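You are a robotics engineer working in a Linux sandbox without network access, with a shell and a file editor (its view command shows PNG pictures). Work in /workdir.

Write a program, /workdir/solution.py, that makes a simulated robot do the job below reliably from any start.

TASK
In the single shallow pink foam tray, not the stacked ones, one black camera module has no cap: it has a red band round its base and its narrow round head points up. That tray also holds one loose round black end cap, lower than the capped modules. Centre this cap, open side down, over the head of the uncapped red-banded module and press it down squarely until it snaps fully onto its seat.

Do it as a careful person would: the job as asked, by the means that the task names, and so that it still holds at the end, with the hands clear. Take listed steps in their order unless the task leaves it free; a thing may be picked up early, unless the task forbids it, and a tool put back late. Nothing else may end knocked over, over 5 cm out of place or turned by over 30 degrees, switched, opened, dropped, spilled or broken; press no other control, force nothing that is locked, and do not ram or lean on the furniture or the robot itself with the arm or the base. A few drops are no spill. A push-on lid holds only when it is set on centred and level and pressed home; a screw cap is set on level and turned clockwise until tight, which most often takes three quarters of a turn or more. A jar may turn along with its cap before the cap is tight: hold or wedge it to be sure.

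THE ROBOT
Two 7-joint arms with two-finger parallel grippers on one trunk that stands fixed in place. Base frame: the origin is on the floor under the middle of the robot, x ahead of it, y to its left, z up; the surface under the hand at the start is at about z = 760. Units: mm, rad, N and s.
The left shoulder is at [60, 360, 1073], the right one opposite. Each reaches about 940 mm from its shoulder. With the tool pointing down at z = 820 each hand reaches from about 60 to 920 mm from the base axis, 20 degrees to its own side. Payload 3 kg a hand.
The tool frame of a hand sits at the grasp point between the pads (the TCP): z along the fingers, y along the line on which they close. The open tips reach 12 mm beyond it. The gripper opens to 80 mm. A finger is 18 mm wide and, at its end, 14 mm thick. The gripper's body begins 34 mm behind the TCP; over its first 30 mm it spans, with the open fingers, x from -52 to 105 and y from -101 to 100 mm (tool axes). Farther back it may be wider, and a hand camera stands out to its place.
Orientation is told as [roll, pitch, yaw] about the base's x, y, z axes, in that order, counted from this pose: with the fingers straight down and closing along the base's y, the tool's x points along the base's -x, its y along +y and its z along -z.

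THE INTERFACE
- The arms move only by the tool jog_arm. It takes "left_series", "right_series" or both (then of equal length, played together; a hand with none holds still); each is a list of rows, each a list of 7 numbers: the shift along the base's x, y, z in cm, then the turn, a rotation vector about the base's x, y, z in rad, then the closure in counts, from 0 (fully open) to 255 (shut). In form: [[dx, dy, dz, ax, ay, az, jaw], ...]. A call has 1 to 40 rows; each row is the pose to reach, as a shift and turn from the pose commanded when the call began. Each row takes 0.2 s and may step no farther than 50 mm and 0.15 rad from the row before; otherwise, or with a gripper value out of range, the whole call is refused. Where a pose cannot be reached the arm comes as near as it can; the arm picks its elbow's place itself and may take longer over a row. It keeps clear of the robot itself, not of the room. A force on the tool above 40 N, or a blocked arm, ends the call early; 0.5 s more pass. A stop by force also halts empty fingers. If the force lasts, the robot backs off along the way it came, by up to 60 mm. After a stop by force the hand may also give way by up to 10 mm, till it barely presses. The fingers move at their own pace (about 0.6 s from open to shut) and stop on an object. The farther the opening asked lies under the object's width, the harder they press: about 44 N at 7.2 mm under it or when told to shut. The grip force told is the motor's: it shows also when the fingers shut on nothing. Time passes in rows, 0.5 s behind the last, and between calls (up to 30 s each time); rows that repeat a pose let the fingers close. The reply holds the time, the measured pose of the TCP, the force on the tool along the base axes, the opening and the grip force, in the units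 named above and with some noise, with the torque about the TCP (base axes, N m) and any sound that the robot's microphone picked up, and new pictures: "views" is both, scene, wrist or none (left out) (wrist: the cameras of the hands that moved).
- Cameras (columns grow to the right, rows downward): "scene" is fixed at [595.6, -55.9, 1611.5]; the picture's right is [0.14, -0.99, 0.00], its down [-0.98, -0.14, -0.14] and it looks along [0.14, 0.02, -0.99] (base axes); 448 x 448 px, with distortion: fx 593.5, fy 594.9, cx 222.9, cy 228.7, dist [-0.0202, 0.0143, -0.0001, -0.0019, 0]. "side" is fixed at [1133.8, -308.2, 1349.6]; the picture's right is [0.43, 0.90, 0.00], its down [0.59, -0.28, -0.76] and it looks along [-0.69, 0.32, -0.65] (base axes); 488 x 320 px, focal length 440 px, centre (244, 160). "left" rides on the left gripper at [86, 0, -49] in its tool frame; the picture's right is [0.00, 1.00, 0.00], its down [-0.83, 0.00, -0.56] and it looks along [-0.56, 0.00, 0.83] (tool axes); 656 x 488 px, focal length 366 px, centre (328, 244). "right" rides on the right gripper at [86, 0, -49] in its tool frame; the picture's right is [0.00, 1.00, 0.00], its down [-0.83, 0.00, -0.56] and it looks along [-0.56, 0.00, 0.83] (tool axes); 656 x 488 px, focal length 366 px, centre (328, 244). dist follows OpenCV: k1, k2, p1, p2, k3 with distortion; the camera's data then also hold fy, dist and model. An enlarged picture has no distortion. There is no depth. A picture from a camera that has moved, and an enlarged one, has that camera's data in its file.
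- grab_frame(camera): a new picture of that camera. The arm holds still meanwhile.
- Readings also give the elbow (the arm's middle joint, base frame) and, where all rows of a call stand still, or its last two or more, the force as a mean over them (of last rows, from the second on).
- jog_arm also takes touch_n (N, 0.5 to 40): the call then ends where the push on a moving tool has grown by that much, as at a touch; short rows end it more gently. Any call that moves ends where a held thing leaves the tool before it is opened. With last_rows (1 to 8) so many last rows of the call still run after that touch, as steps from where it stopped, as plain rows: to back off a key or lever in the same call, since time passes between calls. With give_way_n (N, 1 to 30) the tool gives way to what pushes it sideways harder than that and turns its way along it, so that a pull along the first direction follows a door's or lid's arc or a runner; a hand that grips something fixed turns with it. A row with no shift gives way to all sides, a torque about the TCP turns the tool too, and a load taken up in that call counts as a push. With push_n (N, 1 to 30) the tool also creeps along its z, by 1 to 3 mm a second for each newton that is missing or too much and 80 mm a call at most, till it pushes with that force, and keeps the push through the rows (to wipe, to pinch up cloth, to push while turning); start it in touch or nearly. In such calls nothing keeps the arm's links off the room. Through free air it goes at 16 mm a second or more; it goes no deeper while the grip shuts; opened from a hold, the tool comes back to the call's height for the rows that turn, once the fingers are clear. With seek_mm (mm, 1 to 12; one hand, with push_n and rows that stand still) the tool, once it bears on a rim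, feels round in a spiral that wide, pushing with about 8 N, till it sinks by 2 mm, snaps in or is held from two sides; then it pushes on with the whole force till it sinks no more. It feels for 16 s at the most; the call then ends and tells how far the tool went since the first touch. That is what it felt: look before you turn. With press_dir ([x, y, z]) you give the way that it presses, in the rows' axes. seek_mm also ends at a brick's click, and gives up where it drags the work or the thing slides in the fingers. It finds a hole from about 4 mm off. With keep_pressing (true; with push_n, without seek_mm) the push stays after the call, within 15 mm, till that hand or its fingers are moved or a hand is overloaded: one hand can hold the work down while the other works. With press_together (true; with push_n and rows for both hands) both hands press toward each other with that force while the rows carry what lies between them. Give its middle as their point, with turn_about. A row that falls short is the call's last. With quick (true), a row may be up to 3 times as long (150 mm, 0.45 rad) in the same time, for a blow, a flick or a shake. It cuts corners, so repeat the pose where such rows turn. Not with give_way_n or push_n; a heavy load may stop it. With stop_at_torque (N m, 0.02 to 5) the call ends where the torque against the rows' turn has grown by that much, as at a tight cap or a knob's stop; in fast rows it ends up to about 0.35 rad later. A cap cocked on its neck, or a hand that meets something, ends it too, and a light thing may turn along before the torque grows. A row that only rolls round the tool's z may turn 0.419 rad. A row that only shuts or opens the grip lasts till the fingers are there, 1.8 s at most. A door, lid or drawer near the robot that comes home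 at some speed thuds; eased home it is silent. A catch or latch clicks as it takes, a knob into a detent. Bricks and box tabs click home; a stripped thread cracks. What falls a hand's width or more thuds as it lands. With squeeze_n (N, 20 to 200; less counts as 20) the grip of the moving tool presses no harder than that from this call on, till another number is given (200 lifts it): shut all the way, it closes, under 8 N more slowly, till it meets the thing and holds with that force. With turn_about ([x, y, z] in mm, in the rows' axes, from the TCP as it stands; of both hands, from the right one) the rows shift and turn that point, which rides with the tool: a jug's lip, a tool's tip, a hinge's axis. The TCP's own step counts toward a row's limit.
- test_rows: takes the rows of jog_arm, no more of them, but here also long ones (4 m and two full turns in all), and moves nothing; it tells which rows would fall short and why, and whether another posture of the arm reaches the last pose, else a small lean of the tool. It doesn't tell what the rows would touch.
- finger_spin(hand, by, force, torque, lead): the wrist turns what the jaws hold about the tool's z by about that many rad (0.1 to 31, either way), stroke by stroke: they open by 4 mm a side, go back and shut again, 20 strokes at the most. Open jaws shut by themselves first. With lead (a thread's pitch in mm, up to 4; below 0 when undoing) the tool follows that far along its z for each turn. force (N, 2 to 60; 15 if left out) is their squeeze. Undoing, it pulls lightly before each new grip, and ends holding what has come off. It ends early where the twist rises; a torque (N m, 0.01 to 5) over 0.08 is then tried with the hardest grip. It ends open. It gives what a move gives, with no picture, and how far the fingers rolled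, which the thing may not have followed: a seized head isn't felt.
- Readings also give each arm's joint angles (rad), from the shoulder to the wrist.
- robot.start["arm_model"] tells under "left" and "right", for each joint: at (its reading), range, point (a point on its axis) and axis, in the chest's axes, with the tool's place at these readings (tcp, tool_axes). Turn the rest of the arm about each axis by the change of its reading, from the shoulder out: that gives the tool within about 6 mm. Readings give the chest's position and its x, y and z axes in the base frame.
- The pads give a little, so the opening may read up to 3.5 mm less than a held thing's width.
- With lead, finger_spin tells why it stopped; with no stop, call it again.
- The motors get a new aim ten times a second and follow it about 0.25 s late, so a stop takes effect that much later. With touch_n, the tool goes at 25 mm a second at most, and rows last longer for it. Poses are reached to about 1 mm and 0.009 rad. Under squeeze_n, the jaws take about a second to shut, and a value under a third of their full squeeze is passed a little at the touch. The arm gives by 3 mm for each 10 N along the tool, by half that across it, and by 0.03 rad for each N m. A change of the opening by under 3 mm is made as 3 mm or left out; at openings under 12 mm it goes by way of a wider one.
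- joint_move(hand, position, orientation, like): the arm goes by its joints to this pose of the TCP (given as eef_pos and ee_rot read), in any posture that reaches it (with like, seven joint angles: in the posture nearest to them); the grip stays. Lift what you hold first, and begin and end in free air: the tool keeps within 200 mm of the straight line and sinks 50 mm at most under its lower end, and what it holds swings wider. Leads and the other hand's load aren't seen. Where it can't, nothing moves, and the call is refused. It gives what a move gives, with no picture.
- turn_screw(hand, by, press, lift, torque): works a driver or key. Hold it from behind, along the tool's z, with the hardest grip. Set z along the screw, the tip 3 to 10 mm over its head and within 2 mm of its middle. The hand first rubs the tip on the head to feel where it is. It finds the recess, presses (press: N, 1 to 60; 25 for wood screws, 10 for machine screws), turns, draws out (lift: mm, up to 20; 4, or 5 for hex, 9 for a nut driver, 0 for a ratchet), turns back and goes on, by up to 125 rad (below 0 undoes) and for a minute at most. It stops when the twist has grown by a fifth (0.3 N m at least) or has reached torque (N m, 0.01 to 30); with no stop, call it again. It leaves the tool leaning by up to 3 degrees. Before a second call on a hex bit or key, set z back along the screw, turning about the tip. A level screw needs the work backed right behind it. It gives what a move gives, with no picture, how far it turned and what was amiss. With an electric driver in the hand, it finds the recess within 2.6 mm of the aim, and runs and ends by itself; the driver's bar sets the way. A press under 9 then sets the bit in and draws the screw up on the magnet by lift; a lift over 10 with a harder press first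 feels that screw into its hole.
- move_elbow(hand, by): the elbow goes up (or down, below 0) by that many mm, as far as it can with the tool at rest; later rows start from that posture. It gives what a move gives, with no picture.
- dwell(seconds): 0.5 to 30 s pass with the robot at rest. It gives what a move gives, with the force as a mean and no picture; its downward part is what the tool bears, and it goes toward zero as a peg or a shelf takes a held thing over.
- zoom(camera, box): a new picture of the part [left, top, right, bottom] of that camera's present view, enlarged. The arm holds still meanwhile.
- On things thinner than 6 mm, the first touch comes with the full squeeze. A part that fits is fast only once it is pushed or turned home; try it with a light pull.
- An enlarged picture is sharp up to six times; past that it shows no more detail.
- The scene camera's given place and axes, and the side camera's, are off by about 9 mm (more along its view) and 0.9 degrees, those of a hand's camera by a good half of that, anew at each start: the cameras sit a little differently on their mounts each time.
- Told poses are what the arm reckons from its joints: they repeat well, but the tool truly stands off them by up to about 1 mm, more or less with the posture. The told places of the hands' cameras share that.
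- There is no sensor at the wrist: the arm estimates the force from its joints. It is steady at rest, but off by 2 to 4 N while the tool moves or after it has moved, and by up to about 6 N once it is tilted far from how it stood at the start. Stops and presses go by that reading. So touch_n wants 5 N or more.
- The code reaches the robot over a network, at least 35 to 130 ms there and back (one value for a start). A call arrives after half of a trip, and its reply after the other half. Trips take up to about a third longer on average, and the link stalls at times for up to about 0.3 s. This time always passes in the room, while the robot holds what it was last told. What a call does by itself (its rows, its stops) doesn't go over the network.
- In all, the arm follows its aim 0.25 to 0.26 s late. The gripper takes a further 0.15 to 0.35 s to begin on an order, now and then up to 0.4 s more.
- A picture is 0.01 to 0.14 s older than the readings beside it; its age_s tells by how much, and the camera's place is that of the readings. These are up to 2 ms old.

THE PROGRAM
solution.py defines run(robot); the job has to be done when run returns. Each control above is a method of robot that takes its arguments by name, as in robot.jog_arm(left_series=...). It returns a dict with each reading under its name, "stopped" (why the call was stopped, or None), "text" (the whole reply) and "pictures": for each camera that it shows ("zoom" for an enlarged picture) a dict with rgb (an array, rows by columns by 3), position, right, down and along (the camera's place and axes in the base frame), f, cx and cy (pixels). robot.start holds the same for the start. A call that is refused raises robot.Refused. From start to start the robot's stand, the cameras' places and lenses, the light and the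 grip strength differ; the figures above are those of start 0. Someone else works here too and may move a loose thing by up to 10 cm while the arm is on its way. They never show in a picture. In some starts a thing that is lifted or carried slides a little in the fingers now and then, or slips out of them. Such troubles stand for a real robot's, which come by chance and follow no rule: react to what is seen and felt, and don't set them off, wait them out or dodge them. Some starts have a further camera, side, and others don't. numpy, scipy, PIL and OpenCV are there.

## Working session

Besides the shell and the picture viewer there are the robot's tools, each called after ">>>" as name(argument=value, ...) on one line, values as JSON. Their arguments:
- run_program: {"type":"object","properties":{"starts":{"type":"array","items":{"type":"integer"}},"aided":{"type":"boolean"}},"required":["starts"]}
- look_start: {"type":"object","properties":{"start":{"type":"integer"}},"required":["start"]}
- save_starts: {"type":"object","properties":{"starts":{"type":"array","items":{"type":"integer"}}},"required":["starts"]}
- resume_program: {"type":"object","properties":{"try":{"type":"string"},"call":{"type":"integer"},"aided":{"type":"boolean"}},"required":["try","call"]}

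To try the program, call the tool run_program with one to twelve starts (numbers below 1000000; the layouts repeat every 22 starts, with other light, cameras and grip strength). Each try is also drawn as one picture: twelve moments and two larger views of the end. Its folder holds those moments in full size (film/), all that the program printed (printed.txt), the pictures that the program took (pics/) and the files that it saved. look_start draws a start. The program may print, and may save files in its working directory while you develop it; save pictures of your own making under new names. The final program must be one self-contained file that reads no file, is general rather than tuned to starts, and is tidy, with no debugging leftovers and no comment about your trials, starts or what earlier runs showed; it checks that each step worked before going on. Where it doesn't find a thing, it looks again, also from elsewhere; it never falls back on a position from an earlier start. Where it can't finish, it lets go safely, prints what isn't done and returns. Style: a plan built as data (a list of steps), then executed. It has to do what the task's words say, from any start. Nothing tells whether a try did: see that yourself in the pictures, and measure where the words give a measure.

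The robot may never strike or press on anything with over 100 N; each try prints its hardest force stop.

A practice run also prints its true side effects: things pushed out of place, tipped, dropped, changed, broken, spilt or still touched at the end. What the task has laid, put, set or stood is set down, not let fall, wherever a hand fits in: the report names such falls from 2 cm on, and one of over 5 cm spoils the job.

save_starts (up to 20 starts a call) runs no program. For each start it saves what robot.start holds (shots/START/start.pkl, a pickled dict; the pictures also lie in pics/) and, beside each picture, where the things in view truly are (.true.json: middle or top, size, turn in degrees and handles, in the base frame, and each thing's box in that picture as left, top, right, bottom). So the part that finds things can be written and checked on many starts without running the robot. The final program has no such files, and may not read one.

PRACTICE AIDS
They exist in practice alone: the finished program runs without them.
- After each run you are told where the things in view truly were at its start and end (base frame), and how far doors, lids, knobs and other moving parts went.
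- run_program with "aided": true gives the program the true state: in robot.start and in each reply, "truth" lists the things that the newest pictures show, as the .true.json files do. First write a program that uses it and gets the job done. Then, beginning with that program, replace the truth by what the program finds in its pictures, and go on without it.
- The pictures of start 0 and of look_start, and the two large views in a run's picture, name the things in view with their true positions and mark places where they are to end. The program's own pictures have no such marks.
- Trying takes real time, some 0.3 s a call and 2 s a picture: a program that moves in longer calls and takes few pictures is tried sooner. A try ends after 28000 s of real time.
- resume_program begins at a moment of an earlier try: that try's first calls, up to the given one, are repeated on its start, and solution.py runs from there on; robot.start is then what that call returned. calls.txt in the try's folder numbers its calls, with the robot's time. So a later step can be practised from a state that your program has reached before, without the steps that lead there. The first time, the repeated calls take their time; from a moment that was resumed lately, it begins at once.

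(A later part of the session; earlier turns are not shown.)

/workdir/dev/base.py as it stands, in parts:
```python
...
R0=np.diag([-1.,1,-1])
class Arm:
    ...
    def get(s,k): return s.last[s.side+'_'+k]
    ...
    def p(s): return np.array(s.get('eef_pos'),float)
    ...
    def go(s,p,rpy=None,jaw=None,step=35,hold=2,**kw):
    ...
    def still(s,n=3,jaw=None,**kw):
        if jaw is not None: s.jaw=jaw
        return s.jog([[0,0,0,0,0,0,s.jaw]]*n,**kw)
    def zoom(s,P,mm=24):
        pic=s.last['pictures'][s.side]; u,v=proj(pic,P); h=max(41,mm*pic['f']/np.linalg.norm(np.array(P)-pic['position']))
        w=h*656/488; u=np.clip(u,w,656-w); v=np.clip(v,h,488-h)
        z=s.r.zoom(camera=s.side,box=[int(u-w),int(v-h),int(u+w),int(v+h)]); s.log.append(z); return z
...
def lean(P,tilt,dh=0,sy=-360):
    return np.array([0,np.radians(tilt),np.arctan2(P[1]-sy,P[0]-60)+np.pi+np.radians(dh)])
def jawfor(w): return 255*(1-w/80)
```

View /workdir/dev/a.png

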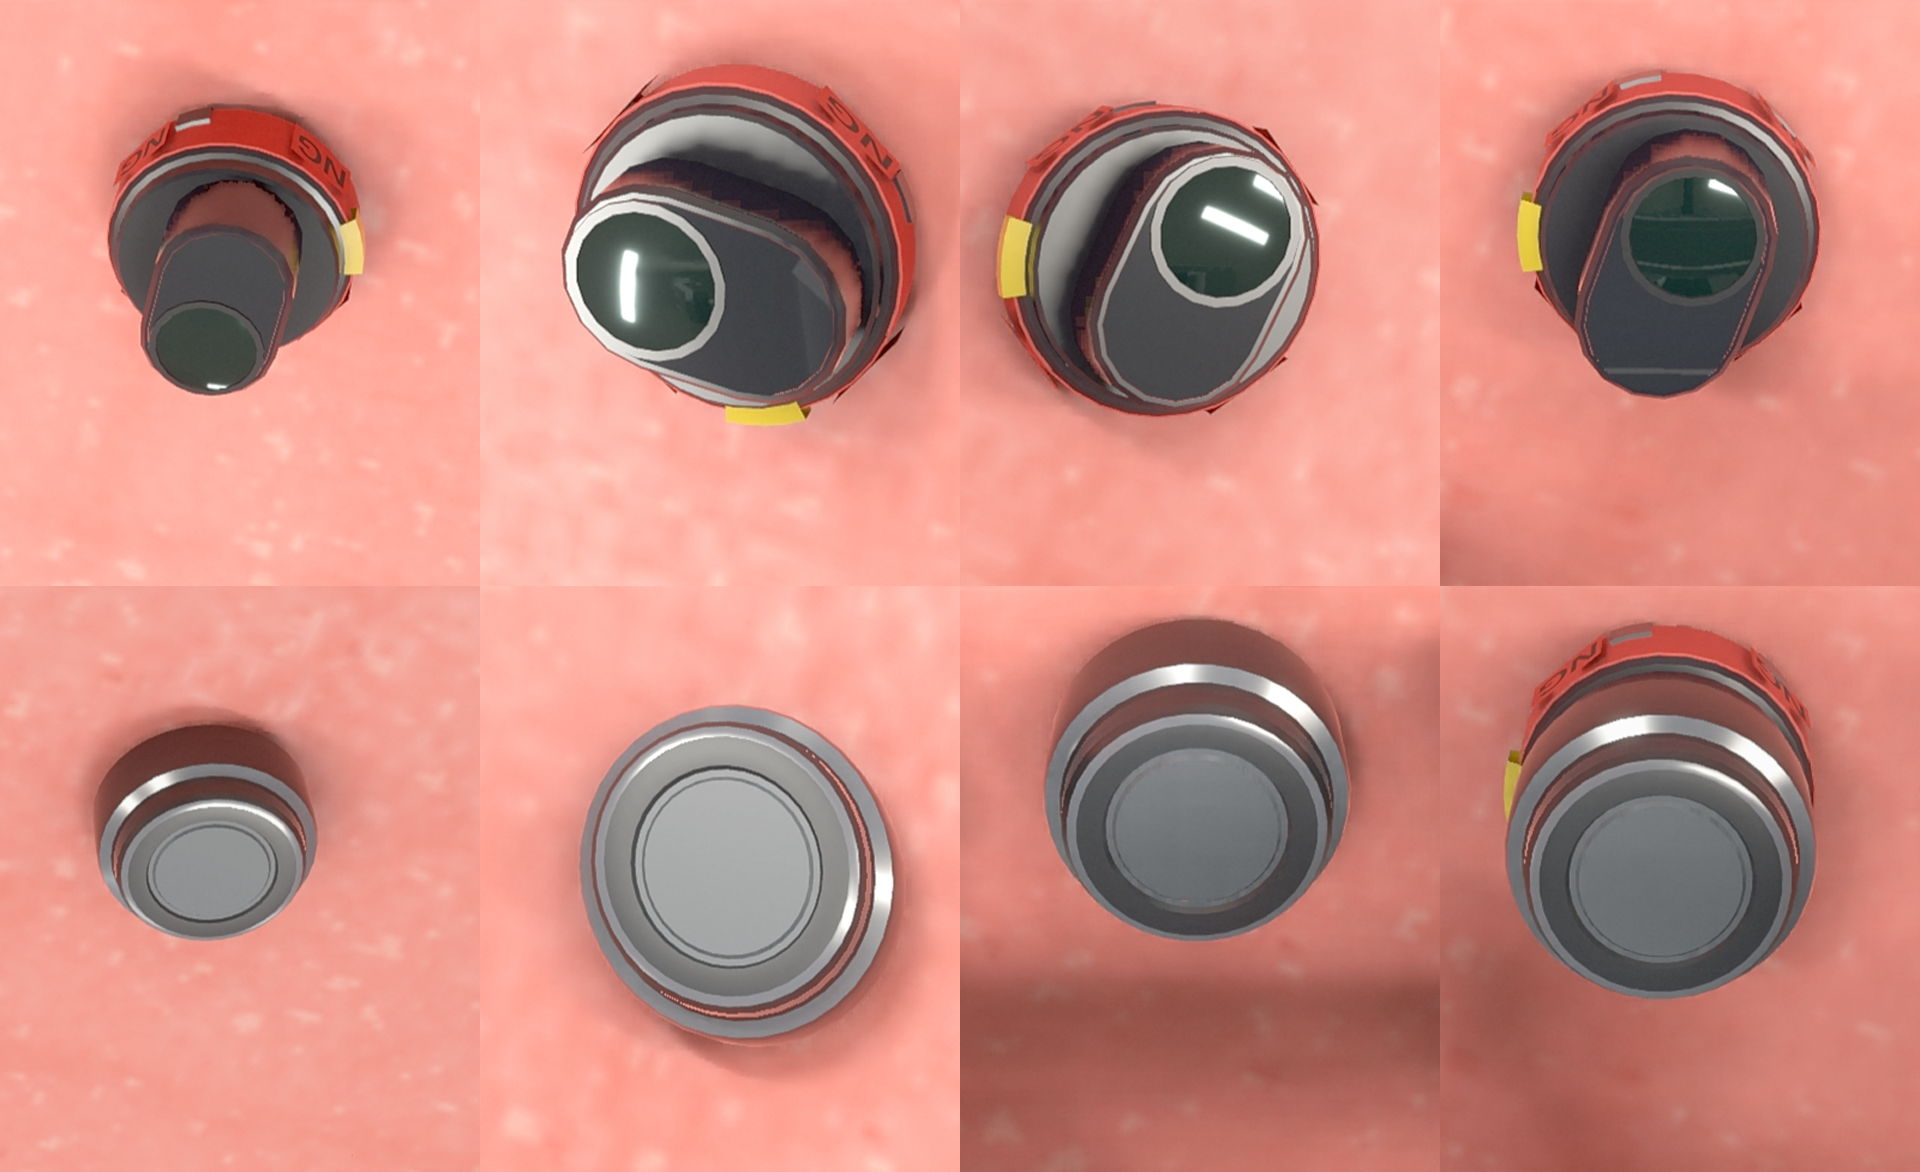

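```bash
cd /workdir; cat dev/base.py > solution.py; cat >> solution.py <<'E'
import builtins,io,contextlib
def run(robot):
    buf=io.StringIO()
    with contextlib.redirect_stdout(buf):
        try: notes=work(robot)
        except Exception as e:
            import traceback; notes=[traceback.format_exc()]
    open('detail.txt','w').write(buf.getvalue())
    print(*notes,sep='\n')
def work(robot):
    a=Arm(robot,'right'); l=Arm(robot,'left'); notes=[]; S={}
    def upd(tag):
        T=a.last['truth']
        for t in T:
            k='red' if 'red' in t['name'] else 'cap' if t['name']=='round cap' and (t['centre'][2]<783 or ('red' in S and np.hypot(*(t['centre']-S['red'])[:2])<20)) else None
            if k:
                c=np.array(t['centre'])
                if k not in S or np.abs(c-S[k]).max()>1.5 or t['tilt']>3: notes.append(f"{tag} t={a.last['time']} {k} {t['centre']} yaw {t['yaw']} tilt {t['tilt']}")
                S[k]=c
    upd('start')
    l.go([420,380,1080])
    a.go([700,-60,950],[0,0,0.3],views='wrist'); upd('v1')
    a.zoom(S['red']); a.zoom(S['cap'])
    mid=(S['red']+S['cap'])/2
    a.go([mid[0]-90,-90,900],[0,0,1.9],views='wrist'); upd('v2'); a.zoom(S['red']); a.zoom(S['cap'])
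    mid=(S['red']+S['cap'])/2
    a.go([mid[0]-60,mid[1]-30,890],lean(mid,20),views='wrist'); upd('v3'); a.zoom(S['red']); a.zoom(S['cap'])
    a.go(S['red']+(-15,-5,50),lean(S['red'],20),views='wrist'); upd('red'); a.zoom(S['red'])
    if np.abs(S['cap'][1]-S['red'][1])>100: pickle.dump(a.log,open('log.pkl','wb')); return notes
    for k in range(3):
        cap=S['cap'].copy()
        a.go(cap+(-15,-5,50),lean(cap,20),jaw=jawfor(44),views='wrist'); upd('cap'); a.zoom(S['cap'])
        if np.abs(cap-S['cap']).max()>3: continue
        a.go([cap[0],cap[1],784.5],lean(cap,20),step=10,views='wrist'); upd('down'); a.zoom(S['cap'])
        if np.abs(cap-S['cap']).max()<3: break
        a.go(a.p+(0,0,45))
    a.still(6,jaw=255,views='wrist'); a.zoom(cap); upd('shut')
    a.go(a.p+(0,0,28),step=10,views='wrist'); a.zoom(a.p-(0,0,8)); notes.append(f"w {a.get('grip_width')} {a.last['stopped']}")
    red=S['red']; o=lean(red,20); out=-np.array([np.cos(o[2]),np.sin(o[2]),0])
    a.go(np.array([red[0],red[1],813])-25*out,o,views='wrist'); upd('near'); a.zoom(S['red']); a.zoom(a.p-(0,0,8)); notes.append(f"w {a.get('grip_width')} {a.last['stopped']}")
    red=S['red']
    a.go([red[0],red[1],807.5],o,views='wrist',step=10); upd('hover'); a.zoom(a.p-(0,0,14),26)
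    a.go(a.p-(0,0,14),o,step=1,hold=0,touch_n=6,views='wrist'); upd('touch'); a.zoom(a.p-(0,0,12),26); notes.append(f"touch at {a.p} w {a.get('grip_width')}")
    if a.p[2]<799:
        a.still(8,push_n=16,press_dir=[0,0,-1],views='wrist'); upd('press'); notes.append(f"{a.p} {a.last.get('heard')}")
    else:
        a.still(6,push_n=16,seek_mm=3,press_dir=[0,0,-1],views='wrist'); upd('seek'); notes.append(f"{a.p} {a.last.get('heard')} {a.last['stopped']}")
    a.still(5,jaw=jawfor(44))
    a.go(a.p+(-10,0,35),views='wrist'); upd('end'); a.zoom(S['red'])
    pickle.dump(a.log,open('log.pkl','wb'))
    return notes
E
```

```text
(no output)
```

>>> run_program(starts=[1,2,3,4,5,9], aided=true)

```text
start 1: the program ran to its end; ended at 49 s after 31 calls; force stops 0; side effects: none; picture: runs/007_start1/film.png
truly, at the start (base frame, mm): red-banded reject module middle [740.0, -50.0, 778.0], turned -90.0 degrees; round cap middle [707.0, -201.0, 785.0], turned 80.0 degrees; camera module middle [707.0, -201.0, 778.0], turned 80.0 degrees; round cap middle [714.0, -166.0, 785.0], turned -150.0 degrees; round cap middle [739.0, -203.0, 785.0], turned -140.0 degrees; camera module middle [714.0, -166.0, 778.0], turned -150.0 degrees; camera module middle [739.0, -203.0, 778.0], turned -140.0 degrees; round cap middle [748.0, -158.0, 785.0], turned -145.0 degrees; camera module middle [748.0, -158.0, 778.0], turned -145.0 degrees; camera module middle [828.0, -286.0, 823.0], turned -97.0 degrees; camera module middle [828.0, -319.0, 823.0], turned -81.0 degrees; camera module middle [827.0, -353.0, 823.0], turned -88.0 degrees; camera module middle [826.0, -386.0, 823.0], turned -84.0 degrees; camera module middle [827.0, -420.0, 823.0], turned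 -87.0 degrees; camera module middle [862.0, -286.0, 823.0], turned -93.0 degrees; camera module middle [861.0, -319.0, 823.0], turned -90.0 degrees
truly, at the end (base frame, mm): red-banded reject module middle [739.0, -46.0, 778.0], turned -95.0 degrees; round cap middle [741.0, -47.0, 789.0], turned -109.0 degrees; round cap middle [748.0, -158.0, 785.0], turned -145.0 degrees; camera module middle [748.0, -158.0, 778.0], turned -145.0 degrees; round cap middle [714.0, -166.0, 785.0], turned -150.0 degrees; camera module middle [714.0, -166.0, 778.0], turned -150.0 degrees; round cap middle [707.0, -201.0, 785.0], turned 80.0 degrees; foam work tray middle [881.0, -51.0, 774.0], turned -90.0 degrees; round cap middle [739.0, -203.0, 785.0], turned -140.0 degrees; camera module middle [707.0, -201.0, 778.0], turned 80.0 degrees; camera module middle [739.0, -203.0, 778.0], turned -140.0 degrees; camera module middle [828.0, -286.0, 823.0], turned -97.0 degrees; camera module middle [862.0, -286.0, 823.0], turned -93.0 degrees; camera module middle [828.0, -319.0, 823.0], turned -81.0 degrees; round cap middle [991.0, 110.0, 785.0], turned -160.0 degrees; camera module middle [991.0, 110.0, 778.0], turned -160.0 degrees
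start t=0.0 red [740.0, -50.0, 778.0] yaw -90.0 tilt 0
v1 t=4.5 cap [750.0, 40.0, 774.0] yaw -90.0 tilt 0
w 24.6 None
w 24.6 None
hover t=24.8 cap [740.0, -51.0, 796.0] yaw -97.0 tilt 1
touch t=27.7 cap [741.0, -50.0, 790.0] yaw -99.0 tilt 17
touch at [741.  -50.2 800.9] w 24.3
seek t=44.9 red [739.0, -46.0, 778.0] yaw -95.0 tilt 1
seek t=44.9 cap [741.0, -46.0, 789.0] yaw -104.0 tilt 25
[740.6 -46.3 799.5] None None
end t=48.6 cap [741.0, -47.0, 789.0] yaw -109.0 tilt 23

start 2: the program ran to its end; ended at 15 s after 12 calls; force stops 0; side effects: none; picture: runs/007_start2/film.png
truly, at the start (base frame, mm): red-banded reject module middle [790.0, -50.0, 778.0], turned -90.0 degrees; round cap middle [757.0, -201.0, 785.0], turned 80.0 degrees; camera module middle [757.0, -201.0, 778.0], turned 80.0 degrees; round cap middle [764.0, -166.0, 785.0], turned -150.0 degrees; round cap middle [789.0, -203.0, 785.0], turned -140.0 degrees; camera module middle [764.0, -166.0, 778.0], turned -150.0 degrees; camera module middle [789.0, -203.0, 778.0], turned -140.0 degrees; round cap middle [798.0, -158.0, 785.0], turned -145.0 degrees; camera module middle [878.0, -286.0, 823.0], turned -97.0 degrees; camera module middle [878.0, -319.0, 823.0], turned -81.0 degrees; camera module middle [798.0, -158.0, 778.0], turned -145.0 degrees; camera module middle [877.0, -353.0, 823.0], turned -88.0 degrees; camera module middle [876.0, -386.0, 823.0], turned -84.0 degrees; camera module middle [877.0, -420.0, 823.0], turned -87.0 degrees; camera module middle [911.0, -319.0, 823.0], turned -90.0 degrees; camera module middle [912.0, -286.0, 823.0], turned -93.0 degrees
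truly, at the end (base frame, mm): red-banded reject module middle [872.0, -102.0, 778.0], turned -101.0 degrees; round cap middle [800.0, 40.0, 774.0], turned -90.0 degrees; round cap middle [798.0, -158.0, 785.0], turned -145.0 degrees; camera module middle [798.0, -158.0, 778.0], turned -145.0 degrees; round cap middle [764.0, -166.0, 785.0], turned -150.0 degrees; camera module middle [764.0, -166.0, 778.0], turned -150.0 degrees; round cap middle [757.0, -201.0, 785.0], turned 80.0 degrees; round cap middle [789.0, -203.0, 785.0], turned -140.0 degrees; camera module middle [757.0, -201.0, 778.0], turned 80.0 degrees; camera module middle [789.0, -203.0, 778.0], turned -140.0 degrees; foam work tray middle [930.0, -51.0, 774.0], turned -90.0 degrees; camera module middle [878.0, -286.0, 823.0], turned -97.0 degrees; round cap middle [1041.0, 110.0, 785.0], turned -160.0 degrees; camera module middle [1041.0, 110.0, 778.0], turned -160.0 degrees; round cap middle [1090.0, -60.0, 785.0], turned 160.0 degrees; camera module middle [1090.0, -60.0, 778.0], turned 160.0 degrees
start t=0.0 red [790.0, -50.0, 778.0] yaw -90.0 tilt 0
v1 t=4.8 cap [800.0, 40.0, 774.0] yaw -90.0 tilt 0
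red t=14.7 red [872.0, -102.0, 778.0] yaw -101.0 tilt 0

start 3: the program ran to its end; ended at 36 s after 31 calls; force stops 0; side effects: none; picture: runs/007_start3/film.png
truly, at the start (base frame, mm): red-banded reject module middle [790.0, -100.0, 778.0], turned -90.0 degrees; round cap middle [757.0, -251.0, 785.0], turned 80.0 degrees; camera module middle [757.0, -251.0, 778.0], turned 80.0 degrees; round cap middle [764.0, -216.0, 785.0], turned -150.0 degrees; camera module middle [764.0, -216.0, 778.0], turned -150.0 degrees; foam channel tray middle [959.0, 392.0, 953.0], turned -88.0 degrees; foam stacking tray middle [960.0, 377.0, 918.0], turned -90.0 degrees; round cap middle [789.0, -253.0, 785.0], turned -140.0 degrees; camera module middle [789.0, -253.0, 778.0], turned -140.0 degrees; round cap middle [798.0, -208.0, 785.0], turned -145.0 degrees; foam stacking tray middle [964.0, 374.0, 872.0], turned -91.0 degrees; round cap middle [800.0, -10.0, 774.0], turned -90.0 degrees; camera module middle [798.0, -208.0, 778.0], turned -145.0 degrees; foam stacking tray middle [931.0, 359.0, 782.0], turned -88.0 degrees; foam stacking tray middle [960.0, 370.0, 827.0], turned -90.0 degrees; camera module middle [878.0, -336.0, 823.0], turned -97.0 degrees
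truly, at the end (base frame, mm): red-banded reject module middle [792.0, -99.0, 778.0], turned -90.0 degrees; round cap middle [792.0, -99.0, 785.0], turned -96.0 degrees; round cap middle [798.0, -208.0, 785.0], turned -145.0 degrees; camera module middle [798.0, -208.0, 778.0], turned -145.0 degrees; round cap middle [764.0, -216.0, 785.0], turned -150.0 degrees; camera module middle [764.0, -216.0, 778.0], turned -150.0 degrees; round cap middle [757.0, -251.0, 785.0], turned 80.0 degrees; round cap middle [789.0, -253.0, 785.0], turned -140.0 degrees; camera module middle [757.0, -251.0, 778.0], turned 80.0 degrees; foam work tray middle [931.0, -101.0, 774.0], turned -90.0 degrees; camera module middle [789.0, -253.0, 778.0], turned -140.0 degrees; camera module middle [878.0, -336.0, 823.0], turned -97.0 degrees; camera module middle [912.0, -336.0, 823.0], turned -93.0 degrees; camera module middle [878.0, -369.0, 823.0], turned -81.0 degrees; camera module middle [945.0, -336.0, 823.0], turned -93.0 degrees; camera module middle [911.0, -369.0, 823.0], turned -90.0 degrees
start t=0.0 red [790.0, -100.0, 778.0] yaw -90.0 tilt 0
start t=0.0 cap [800.0, -10.0, 774.0] yaw -90.0 tilt 0
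w 24.8 None
w 24.8 None
hover t=26.3 cap [790.0, -100.0, 798.0] yaw -96.0 tilt 3
touch t=29.8 cap [791.0, -100.0, 786.0] yaw -96.0 tilt 3
touch at [790.6 -99.8 795.8] w 24.8
press t=32.1 red [792.0, -99.0, 778.0] yaw -90.0 tilt 1
press t=32.1 cap [792.0, -99.0, 784.0] yaw -96.0 tilt 3
[791.5 -98.6 793.8] snap

start 4: the program ran to its end; ended at 50 s after 31 calls; force stops 0; side effects: none; picture: runs/007_start4/film.png
truly, at the start (base frame, mm): red-banded reject module middle [740.0, -50.0, 778.0], turned -90.0 degrees; round cap middle [707.0, -201.0, 785.0], turned 80.0 degrees; round cap middle [714.0, -166.0, 785.0], turned -150.0 degrees; camera module middle [707.0, -201.0, 778.0], turned 80.0 degrees; camera module middle [714.0, -166.0, 778.0], turned -150.0 degrees; round cap middle [739.0, -203.0, 785.0], turned -140.0 degrees; round cap middle [748.0, -158.0, 785.0], turned -145.0 degrees; camera module middle [739.0, -203.0, 778.0], turned -140.0 degrees; camera module middle [748.0, -158.0, 778.0], turned -145.0 degrees; foam channel tray middle [909.0, 442.0, 953.0], turned -88.0 degrees; foam stacking tray middle [910.0, 427.0, 918.0], turned -90.0 degrees; round cap middle [750.0, 40.0, 774.0], turned -90.0 degrees; foam stacking tray middle [914.0, 424.0, 872.0], turned -91.0 degrees; camera module middle [828.0, -286.0, 823.0], turned -97.0 degrees; foam stacking tray middle [881.0, 409.0, 782.0], turned -88.0 degrees; foam stacking tray middle [910.0, 420.0, 827.0], turned -90.0 degrees
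truly, at the end (base frame, mm): red-banded reject module middle [797.0, -52.0, 778.0], turned -95.0 degrees; round cap middle [795.0, -54.0, 789.0], turned -112.0 degrees; foam work tray middle [881.0, -51.0, 774.0], turned -90.0 degrees; round cap middle [748.0, -158.0, 785.0], turned -145.0 degrees; camera module middle [748.0, -158.0, 778.0], turned -145.0 degrees; round cap middle [714.0, -166.0, 785.0], turned -150.0 degrees; camera module middle [714.0, -166.0, 778.0], turned -150.0 degrees; round cap middle [739.0, -203.0, 785.0], turned -140.0 degrees; camera module middle [739.0, -203.0, 778.0], turned -140.0 degrees; round cap middle [707.0, -201.0, 785.0], turned 80.0 degrees; camera module middle [707.0, -201.0, 778.0], turned 80.0 degrees; camera module middle [828.0, -286.0, 823.0], turned -97.0 degrees; camera module middle [862.0, -286.0, 823.0], turned -93.0 degrees; round cap middle [1040.0, -60.0, 785.0], turned 160.0 degrees; camera module middle [1040.0, -60.0, 778.0], turned 160.0 degrees; round cap middle [991.0, 110.0, 785.0], turned -160.0 degrees
start t=0.0 red [740.0, -50.0, 778.0] yaw -90.0 tilt 0
start t=0.0 cap [750.0, 40.0, 774.0] yaw -90.0 tilt 0
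red t=14.3 red [796.0, -52.0, 778.0] yaw -95.0 tilt 0
w 24.8 None
w 24.8 None
hover t=25.7 cap [795.0, -52.0, 797.0] yaw -98.0 tilt 2
touch t=28.6 cap [796.0, -51.0, 790.0] yaw -102.0 tilt 18
touch at [795.7 -51.2 800.5] w 24.5
seek t=45.9 cap [795.0, -53.0, 789.0] yaw -113.0 tilt 23
[794.9 -53.3 797.5] None None
end t=49.7 cap [795.0, -54.0, 789.0] yaw -112.0 tilt 23

start 5: the program ran to its end; ended at 37 s after 31 calls; force stops 0; side effects: none; picture: runs/007_start5/film.png
truly, at the start (base frame, mm): red-banded reject module middle [790.0, -50.0, 778.0], turned -90.0 degrees; round cap middle [757.0, -201.0, 785.0], turned 80.0 degrees; camera module middle [757.0, -201.0, 778.0], turned 80.0 degrees; round cap middle [764.0, -166.0, 785.0], turned -150.0 degrees; round cap middle [789.0, -203.0, 785.0], turned -140.0 degrees; camera module middle [764.0, -166.0, 778.0], turned -150.0 degrees; camera module middle [789.0, -203.0, 778.0], turned -140.0 degrees; round cap middle [798.0, -158.0, 785.0], turned -145.0 degrees; camera module middle [798.0, -158.0, 778.0], turned -145.0 degrees; camera module middle [878.0, -286.0, 823.0], turned -97.0 degrees; camera module middle [878.0, -319.0, 823.0], turned -81.0 degrees; camera module middle [877.0, -353.0, 823.0], turned -88.0 degrees; camera module middle [876.0, -386.0, 823.0], turned -84.0 degrees; camera module middle [877.0, -420.0, 823.0], turned -87.0 degrees; camera module middle [911.0, -319.0, 823.0], turned -90.0 degrees; camera module middle [912.0, -286.0, 823.0], turned -93.0 degrees
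truly, at the end (base frame, mm): red-banded reject module middle [792.0, -49.0, 778.0], turned -90.0 degrees; round cap middle [792.0, -49.0, 785.0], turned -96.0 degrees; round cap middle [798.0, -158.0, 785.0], turned -145.0 degrees; camera module middle [798.0, -158.0, 778.0], turned -145.0 degrees; round cap middle [764.0, -166.0, 785.0], turned -150.0 degrees; camera module middle [764.0, -166.0, 778.0], turned -150.0 degrees; round cap middle [757.0, -201.0, 785.0], turned 80.0 degrees; round cap middle [789.0, -203.0, 785.0], turned -140.0 degrees; camera module middle [789.0, -203.0, 778.0], turned -140.0 degrees; foam work tray middle [931.0, -51.0, 774.0], turned -90.0 degrees; camera module middle [878.0, -286.0, 823.0], turned -97.0 degrees; camera module middle [912.0, -286.0, 823.0], turned -93.0 degrees; camera module middle [878.0, -319.0, 823.0], turned -81.0 degrees; camera module middle [945.0, -286.0, 823.0], turned -93.0 degrees; camera module middle [911.0, -319.0, 823.0], turned -90.0 degrees; round cap middle [1041.0, 110.0, 785.0], turned -160.0 degrees
start t=0.0 red [790.0, -50.0, 778.0] yaw -90.0 tilt 0
v1 t=4.6 cap [800.0, 40.0, 774.0] yaw -90.0 tilt 0
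w 24.6 None
w 24.6 None
hover t=26.7 cap [790.0, -50.0, 796.0] yaw -96.0 tilt 1
touch t=30.5 cap [790.0, -50.0, 786.0] yaw -96.0 tilt 1
touch at [790.3 -50.4 796.9] w 24.6
press t=32.9 red [792.0, -49.0, 777.0] yaw -90.0 tilt 0
press t=32.9 cap [792.0, -50.0, 784.0] yaw -96.0 tilt 1
[791.7 -49.4 795. ] snap

start 9: the program ran to its end; ended at 14 s after 12 calls; force stops 0; side effects: none; picture: runs/007_start9/film.png
truly, at the start (base frame, mm): red-banded reject module middle [740.0, -50.0, 778.0], turned -90.0 degrees; round cap middle [707.0, -201.0, 785.0], turned 80.0 degrees; camera module middle [707.0, -201.0, 778.0], turned 80.0 degrees; round cap middle [739.0, -203.0, 785.0], turned -140.0 degrees; round cap middle [714.0, -166.0, 785.0], turned -150.0 degrees; camera module middle [739.0, -203.0, 778.0], turned -140.0 degrees; camera module middle [714.0, -166.0, 778.0], turned -150.0 degrees; round cap middle [748.0, -158.0, 785.0], turned -145.0 degrees; camera module middle [828.0, -286.0, 823.0], turned -97.0 degrees; camera module middle [828.0, -319.0, 823.0], turned -81.0 degrees; camera module middle [748.0, -158.0, 778.0], turned -145.0 degrees; camera module middle [827.0, -353.0, 823.0], turned -88.0 degrees; round cap middle [900.0, 301.0, 965.0], turned 139.0 degrees; camera module middle [900.0, 301.0, 958.0], turned 139.0 degrees; round cap middle [901.0, 273.0, 965.0], turned 128.0 degrees; camera module middle [901.0, 273.0, 958.0], turned 128.0 degrees
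truly, at the end (base frame, mm): red-banded reject module middle [716.0, -103.0, 778.0], turned -82.0 degrees; round cap middle [750.0, 40.0, 774.0], turned -90.0 degrees; round cap middle [748.0, -158.0, 785.0], turned -145.0 degrees; camera module middle [748.0, -158.0, 778.0], turned -145.0 degrees; round cap middle [714.0, -166.0, 785.0], turned -150.0 degrees; camera module middle [714.0, -166.0, 778.0], turned -150.0 degrees; round cap middle [707.0, -201.0, 785.0], turned 80.0 degrees; round cap middle [739.0, -203.0, 785.0], turned -140.0 degrees; camera module middle [707.0, -201.0, 778.0], turned 80.0 degrees; camera module middle [739.0, -203.0, 778.0], turned -140.0 degrees; foam work tray middle [880.0, -51.0, 774.0], turned -90.0 degrees; camera module middle [828.0, -286.0, 823.0], turned -97.0 degrees; camera module middle [862.0, -286.0, 823.0], turned -93.0 degrees; camera module middle [828.0, -319.0, 823.0], turned -81.0 degrees; camera module middle [895.0, -286.0, 823.0], turned -92.0 degrees; round cap middle [991.0, 110.0, 785.0], turned -160.0 degrees
start t=0.0 red [740.0, -50.0, 778.0] yaw -90.0 tilt 0
v1 t=4.6 cap [750.0, 40.0, 774.0] yaw -90.0 tilt 0
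red t=14.3 red [716.0, -103.0, 778.0] yaw -82.0 tilt 0
```

```bash
cd /workdir; for d in runs/00[7-9]* runs/01*; do echo == $d; cat $d/printed.txt | cut -c1-170; done
```

```text
== runs/007_start1
start t=0.0 red [740.0, -50.0, 778.0] yaw -90.0 tilt 0
v1 t=4.5 cap [750.0, 40.0, 774.0] yaw -90.0 tilt 0
w 24.6 None
w 24.6 None
hover t=24.8 cap [740.0, -51.0, 796.0] yaw -97.0 tilt 1
touch t=27.7 cap [741.0, -50.0, 790.0] yaw -99.0 tilt 17
touch at [741.  -50.2 800.9] w 24.3
seek t=44.9 red [739.0, -46.0, 778.0] yaw -95.0 tilt 1
seek t=44.9 cap [741.0, -46.0, 789.0] yaw -104.0 tilt 25
[740.6 -46.3 799.5] None None
end t=48.6 cap [741.0, -47.0, 789.0] yaw -109.0 tilt 23
== runs/007_start2
start t=0.0 red [790.0, -50.0, 778.0] yaw -90.0 tilt 0
v1 t=4.8 cap [800.0, 40.0, 774.0] yaw -90.0 tilt 0
red t=14.7 red [872.0, -102.0, 778.0] yaw -101.0 tilt 0
== runs/007_start3
start t=0.0 red [790.0, -100.0, 778.0] yaw -90.0 tilt 0
start t=0.0 cap [800.0, -10.0, 774.0] yaw -90.0 tilt 0
w 24.8 None
w 24.8 None
hover t=26.3 cap [790.0, -100.0, 798.0] yaw -96.0 tilt 3
touch t=29.8 cap [791.0, -100.0, 786.0] yaw -96.0 tilt 3
touch at [790.6 -99.8 795.8] w 24.8
press t=32.1 red [792.0, -99.0, 778.0] yaw -90.0 tilt 1
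press t=32.1 cap [792.0, -99.0, 784.0] yaw -96.0 tilt 3
[791.5 -98.6 793.8] snap
== runs/007_start4
start t=0.0 red [740.0, -50.0, 778.0] yaw -90.0 tilt 0
start t=0.0 cap [750.0, 40.0, 774.0] yaw -90.0 tilt 0
red t=14.3 red [796.0, -52.0, 778.0] yaw -95.0 tilt 0
w 24.8 None
w 24.8 None
hover t=25.7 cap [795.0, -52.0, 797.0] yaw -98.0 tilt 2
touch t=28.6 cap [796.0, -51.0, 790.0] yaw -102.0 tilt 18
touch at [795.7 -51.2 800.5] w 24.5
seek t=45.9 cap [795.0, -53.0, 789.0] yaw -113.0 tilt 23
[794.9 -53.3 797.5] None None
end t=49.7 cap [795.0, -54.0, 789.0] yaw -112.0 tilt 23
== runs/007_start5
start t=0.0 red [790.0, -50.0, 778.0] yaw -90.0 tilt 0
v1 t=4.6 cap [800.0, 40.0, 774.0] yaw -90.0 tilt 0
w 24.6 None
w 24.6 None
hover t=26.7 cap [790.0, -50.0, 796.0] yaw -96.0 tilt 1
touch t=30.5 cap [790.0, -50.0, 786.0] yaw -96.0 tilt 1
touch at [790.3 -50.4 796.9] w 24.6
press t=32.9 red [792.0, -49.0, 777.0] yaw -90.0 tilt 0
press t=32.9 cap [792.0, -50.0, 784.0] yaw -96.0 tilt 1
[791.7 -49.4 795. ] snap
== runs/007_start9
start t=0.0 red [740.0, -50.0, 778.0] yaw -90.0 tilt 0
v1 t=4.6 cap [750.0, 40.0, 774.0] yaw -90.0 tilt 0
red t=14.3 red [716.0, -103.0, 778.0] yaw -82.0 tilt 0
== runs/01*cat: 'runs/01*/printed.txt': No such file or directory
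```

```bash
cd /workdir; python3 - <<'E'
import cv2,numpy as np,pickle
rows=[]
for s in (1,4,5):
    L=pickle.load(open(f'runs/007_start{s}/log.pkl','rb'))
    Z=[r['pictures']['zoom']['rgb'] for r in L if 'zoom' in r.get('pictures',{})]
    print(len(Z),[ {k:v for k,v in r['pictures']['right'].items() if k in('f','cx','cy','dist','fy')} for r in L if 'right' in r.get('pictures',{})][0])
    sel=[Z[i][:,110:546] for i in (0,6,8,10,11,13,14)]
    rows.append(np.hstack([z[:,:,::-1] for z in sel]))
    rows.append(np.hstack([cv2.cvtColor(np.clip(30+2.5*(z[:,:,0].astype(float)-z[:,:,1]),0,255).astype(np.uint8),cv2.COLOR_GRAY2BGR) for z in sel]))
cv2.imwrite('dev/a.png',cv2.resize(np.vstack(rows),None,fx=.55,fy=.55,interpolation=cv2.INTER_AREA))
E
```

```text
16 {'f': 365.6, 'cx': 328.0, 'cy': 244.0}
16 {'f': 365.6, 'cx': 328.0, 'cy': 244.0}
16 {'f': 365.6, 'cx': 328.0, 'cy': 244.0}
```

View /workdir/dev/a.png

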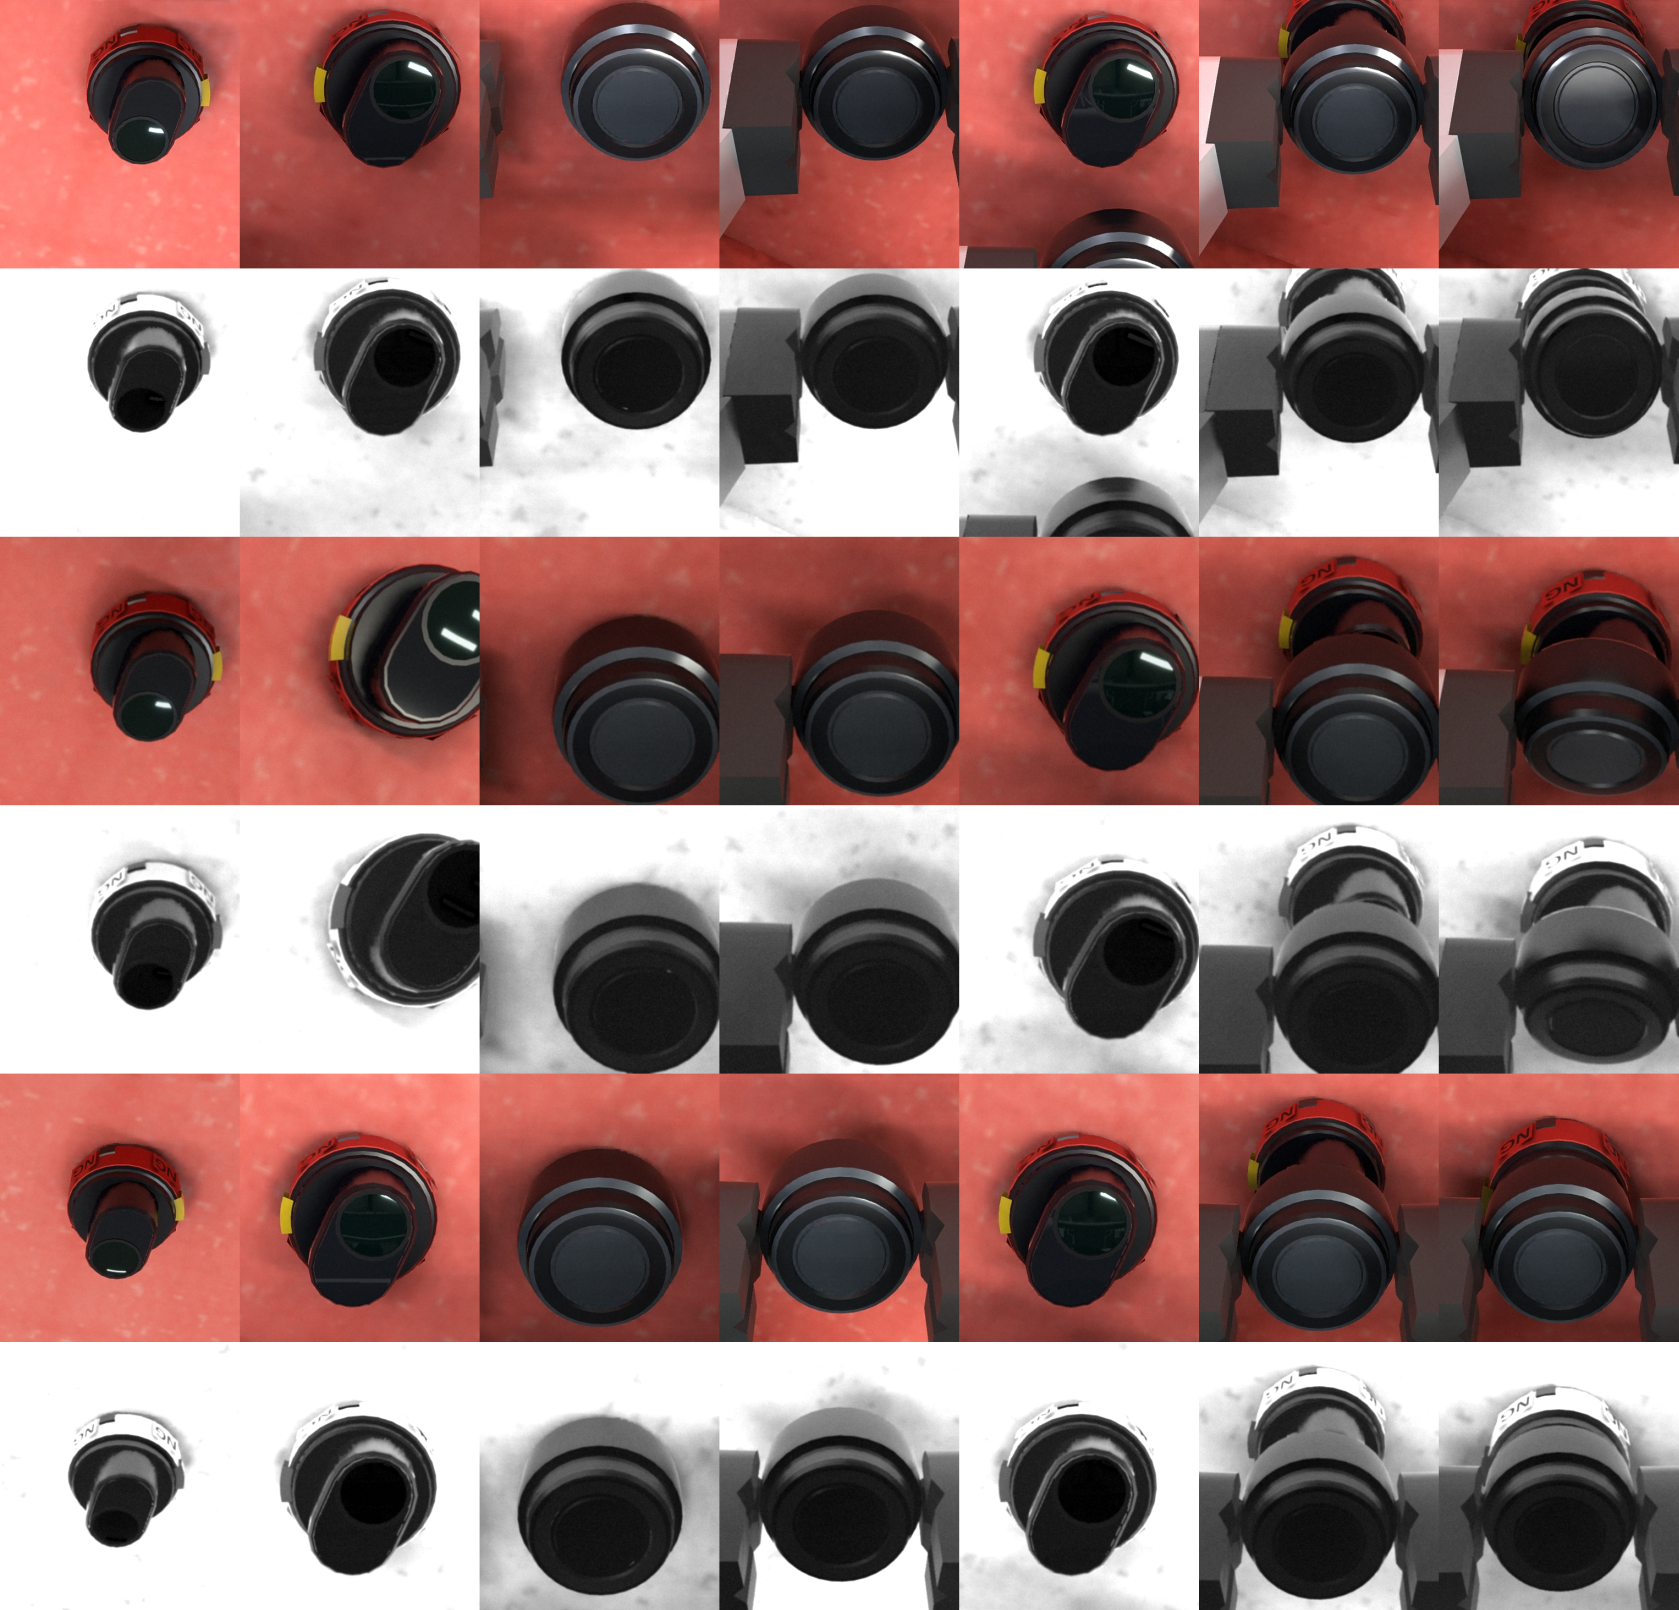

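```bash
cd /workdir; cat > dev/vis.py <<'E'
import numpy as np, cv2
from scipy.ndimage import map_coordinates
from scipy.spatial.transform import Rotation as Rot
UP=np.array([0,0,1.])
def unit(v): return v/np.linalg.norm(v,axis=-1,keepdims=True)
class View:
    def __init__(s,pic,mount=np.zeros(6)):
        s.rgb=pic['rgb']; s.f=pic['f']; s.c=np.array([pic['cx'],pic['cy']])
        s.R0=Rot.from_matrix(np.column_stack([pic['right'],pic['down'],pic['along']])).as_matrix(); s.p0=np.array(pic['position'],float)
        s.R=s.R0@Rot.from_rotvec(mount[3:]).as_matrix(); s.p=s.p0+s.R0@mount[:3]
        s.red=s.rgb[...,0].astype(np.float32)-s.rgb[...,1]
    def local(s,P): return (P-s.p)@s.R
    def project(s,P):
        q=s.local(P); return s.c+s.f*q[...,:2]/q[...,2:]
    def scale(s,P): return s.f/s.local(P)[2]
# rings: radius, height, sign ; solid: (radius, z0, z1)
CAP=dict(rings=[(12,0,1),(12,6.5,1),(10.3,10.3,1)],solid=[(12,0,6.5),(10.3,6.5,10.5)])
MOD=dict(rings=[(11.7,5.5,1)],solid=[(11.3,0,6.8),(10.,6,20)])
def outline(shape,view,P,n=90,slack=.15):
    a=np.arange(n)*2*np.pi/n; rad=np.column_stack([np.cos(a),np.sin(a),0*a]); tan=np.cross(UP,rad)
    pts=[];nor=[];ids=[]
    for i,(r,z,sg) in enumerate(shape['rings']):
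        q=r*rad+z*UP; ray=view.p-P-q; ray/=ray[:,2:]
        ok=np.ones(n,bool)
        for R,z0,z1 in shape['solid']:
            if z1>z+.3:
                for h in np.linspace(max(z0,z+.3),z1,8): ok&=np.linalg.norm((q+(h-z)*ray)[:,:2],axis=1)>R+.02*(h-z)-0.001
        u=view.project(P+q); t=unit(view.project(P+q+.1*tan)-u); m=np.column_stack([-t[:,1],t[:,0]])
        m*=np.sign(np.sum(m*(view.project(P+q+.1*rad)-u),1))[:,None]*sg
        pts.append(q[ok]); nor.append(m[ok]); ids+= [i]*ok.sum()
    return np.vstack(pts),np.vstack(nor),np.array(ids)
def search(view,shape,P,reach=9,deep=9):
    q,m,_=outline(shape,view,P,48); k=view.scale(P)
    g=cv2.GaussianBlur(view.red,(0,0),.3*k); gy,gx=np.gradient(g); G=np.dstack([gx,gy])*k; G/=np.linalg.norm(G,axis=2,keepdims=True)+15
    G=np.pad(G,((1,1),(1,1),(0,0)))
    ray=unit(P-view.p); a=unit(np.cross(ray,view.R[:,1])); b=np.cross(ray,a); s=np.arange(-reach,reach+.1,.5)
    lat=(s[:,None,None]*a+s[None,:,None]*b).reshape(-1,3); best=(-9,None)
    for d in np.arange(-deep,deep+.1,3):
        C=P+lat+d*ray; u=np.rint(view.project(C[:,None]+q)).astype(int)+1
        sc=(G[u[...,1].clip(0,G.shape[0]-1),u[...,0].clip(0,G.shape[1]-1)]*m).sum(2).mean(1)
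        if sc.max()>best[0]: best=(sc.max(),C[sc.argmax()])
    return best
def edges(view,u,m,k,w):
    s=np.arange(-w*k-2,w*k+2.1,.5); t=np.column_stack([-m[:,1],m[:,0]])
    X=u[:,None,None]+s[None,:,None,None]*m[:,None,None]+np.linspace(-.25,.25,5)[None,None,:,None]*k*t[:,None,None]
    prof=map_coordinates(view.red,[X[...,1]-.5,X[...,0]-.5],order=1,cval=np.nan).mean(2)
    from scipy.ndimage import gaussian_filter1d
    d=np.nan_to_num(gaussian_filter1d(prof,2.5,axis=1,order=1,mode='nearest'))
    i=(d*np.exp(-.5*(s/(w*k))**2)).argmax(1); ok=(i>0)&(i<len(s)-1); i=i.clip(1,len(s)-2); j=np.arange(len(u))
    l,c,r=d[j,i-1],d[j,i],d[j,i+1]; ok&=(c>=l)&(c>=r)&(c>.6)
    off=s[i]+.25*(l-r)/np.minimum(l-2*c+r,-1e-6)
    return u+np.where(ok,off,0)[:,None]*m,ok,c
E
cat > dev/geom.py <<'E'
import sys; sys.path.insert(0,'dev')
from vis import *
import pickle
from scipy.optimize import least_squares
def load(run):
    L=pickle.load(open(f'runs/{run}/log.pkl','rb')); out=[]
    for r in L:
        if 'zoom' in r.get('pictures',{}): out.append(r)
    return out
runs={'003_start0':([790,-100,768],[800,-10,768],[0,2,4,6],[1,3,5,7,8]),'007_start1':([740,-50,768],[750,40,768],[0,2,4,6],[1,3,5,7,8]),'007_start3':([790,-100,768],[800,-10,768],[0,2,4,6],[1,3,5,7,8]),'007_start5':([790,-50,768],[800,40,768],[0,2,4,6],[1,3,5,7,8]),'007_start4':([740,-50,768],[750,40,768],[0,2,4],[1,3,5,7,8])}
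if __name__=='__main__':
  ims=[]
  for run,(M,C,mi,ci) in runs.items():
    Z=load(run)
    for shape,P,idx in ((MOD,M,mi),(CAP,C,ci)):
        for i in idx:
            v=View(Z[i]['pictures']['zoom']); sc,Q=search(v,shape,np.array(P,float),10,12)
            print(run,i,round(sc,2),np.round(Q-P,1))
            if run in('003_start0','007_start5'):
                q,m,_=outline(shape,v,Q); u=v.project(Q+q); e,ok,c=edges(v,u,m,v.scale(Q),.5)
                im=(255*(v.rgb[:,:,::-1]/255.)**.7).astype(np.uint8).copy()
                for p in u: cv2.circle(im,tuple(map(int,p)),1,(255,0,0),-1)
                for p in e[ok]: cv2.circle(im,tuple(map(int,p)),1,(0,255,0),-1)
                c0=v.project(Q+8*UP); ims.append(cv2.getRectSubPix(im,(340,360),tuple(map(float,c0))))
  cv2.imwrite('dev/a.png',np.vstack([np.hstack(ims[i:i+6]) for i in (0,6,12)]))
E
python3 dev/geom.py
```

```text
003_start0 0 0.83 [-8.2 -2.8  8.9]
003_start0 2 0.89 [-0.9 -3.9  4.9]
003_start0 4 0.79 [0.9 4.2 8.2]
003_start0 6 0.84 [3.9 1.9 1.6]
003_start0 1 0.67 [ 1.8 -2.6 -7.6]
003_start0 3 0.71 [ 1.5 -0.3 -8. ]
003_start0 5 0.69 [ 1.3  0.6 -9. ]
003_start0 7 0.68 [ 1.3  1.1 -7. ]
003_start0 8 0.66 [ 1.3  1.2 -8.3]
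007_start1 0 0.82 [-12.9   1.3   7. ]
007_start1 2 0.84 [ -6.2 -12.    4.8]
007_start1 4 0.77 [ 8.5  2.2 11.7]
007_start1 6 0.8 [11.4 -0.2  9. ]
007_start1 1 0.67 [-9.2  2.3 -4.1]
007_start1 3 0.71 [ -5.9 -10.6  -0.5]
007_start1 5 0.69 [ 7.9 -0.8 -3. ]
007_start1 7 0.64 [ 9.3 -0.9  0.4]
007_start1 8 0.65 [ 9.4 -1.4 -1.7]
007_start3 0 0.73 [-9.5 -0.1  7.9]
007_start3 2 0.82 [-2.7 -7.4  9.7]
007_start3 4 0.76 [ 3.9  2.9 11.6]
007_start3 6 0.81 [6.  0.5 7.4]
007_start3 1 0.68 [-5.2 -1.3 -0.6]
007_start3 3 0.69 [-0.3 -4.6 -0.1]
007_start3 5 0.62 [3.  0.4 0.2]
007_start3 7 0.65 [ 3.4  0.5 -1.2]
007_start3 8 0.6 [4.4 0.4 0.7]
007_start5 0 0.7 [-5.6 -1.  10.7]
007_start5 2 0.68 [-0.5 -5.4 11.1]
007_start5 4 0.63 [ 1.5 -0.2  6.2]
007_start5 6 0.73 [ 2.1  0.5 12. ]
007_start5 1 0.71 [-6.1 -2.  10.7]
007_start5 3 0.7 [-0.4 -7.1 10.6]
007_start5 5 0.72 [ 0.5 -0.2  9.2]
007_start5 7 0.65 [0.6 0.5 9.3]
007_start5 8 0.58 [ 0.9  0.5 10.2]
007_start4 0 0.63 [-7.5  4.6 10.4]
007_start4 2 0.56 [-2.  -5.1 10.9]
007_start4 4 0.6 [ 5.6 -5.6 10.4]
007_start4 1 0.63 [-7.6  3.8 13. ]
007_start4 3 0.61 [-2.4 -6.8 10.2]
007_start4 5 0.68 [ 5.2 -4.6 11.5]
007_start4 7 0.55 [ 4.7 -4.4 12.3]
007_start4 8 0.48 [ 4.4 -3.6 13.3]
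```

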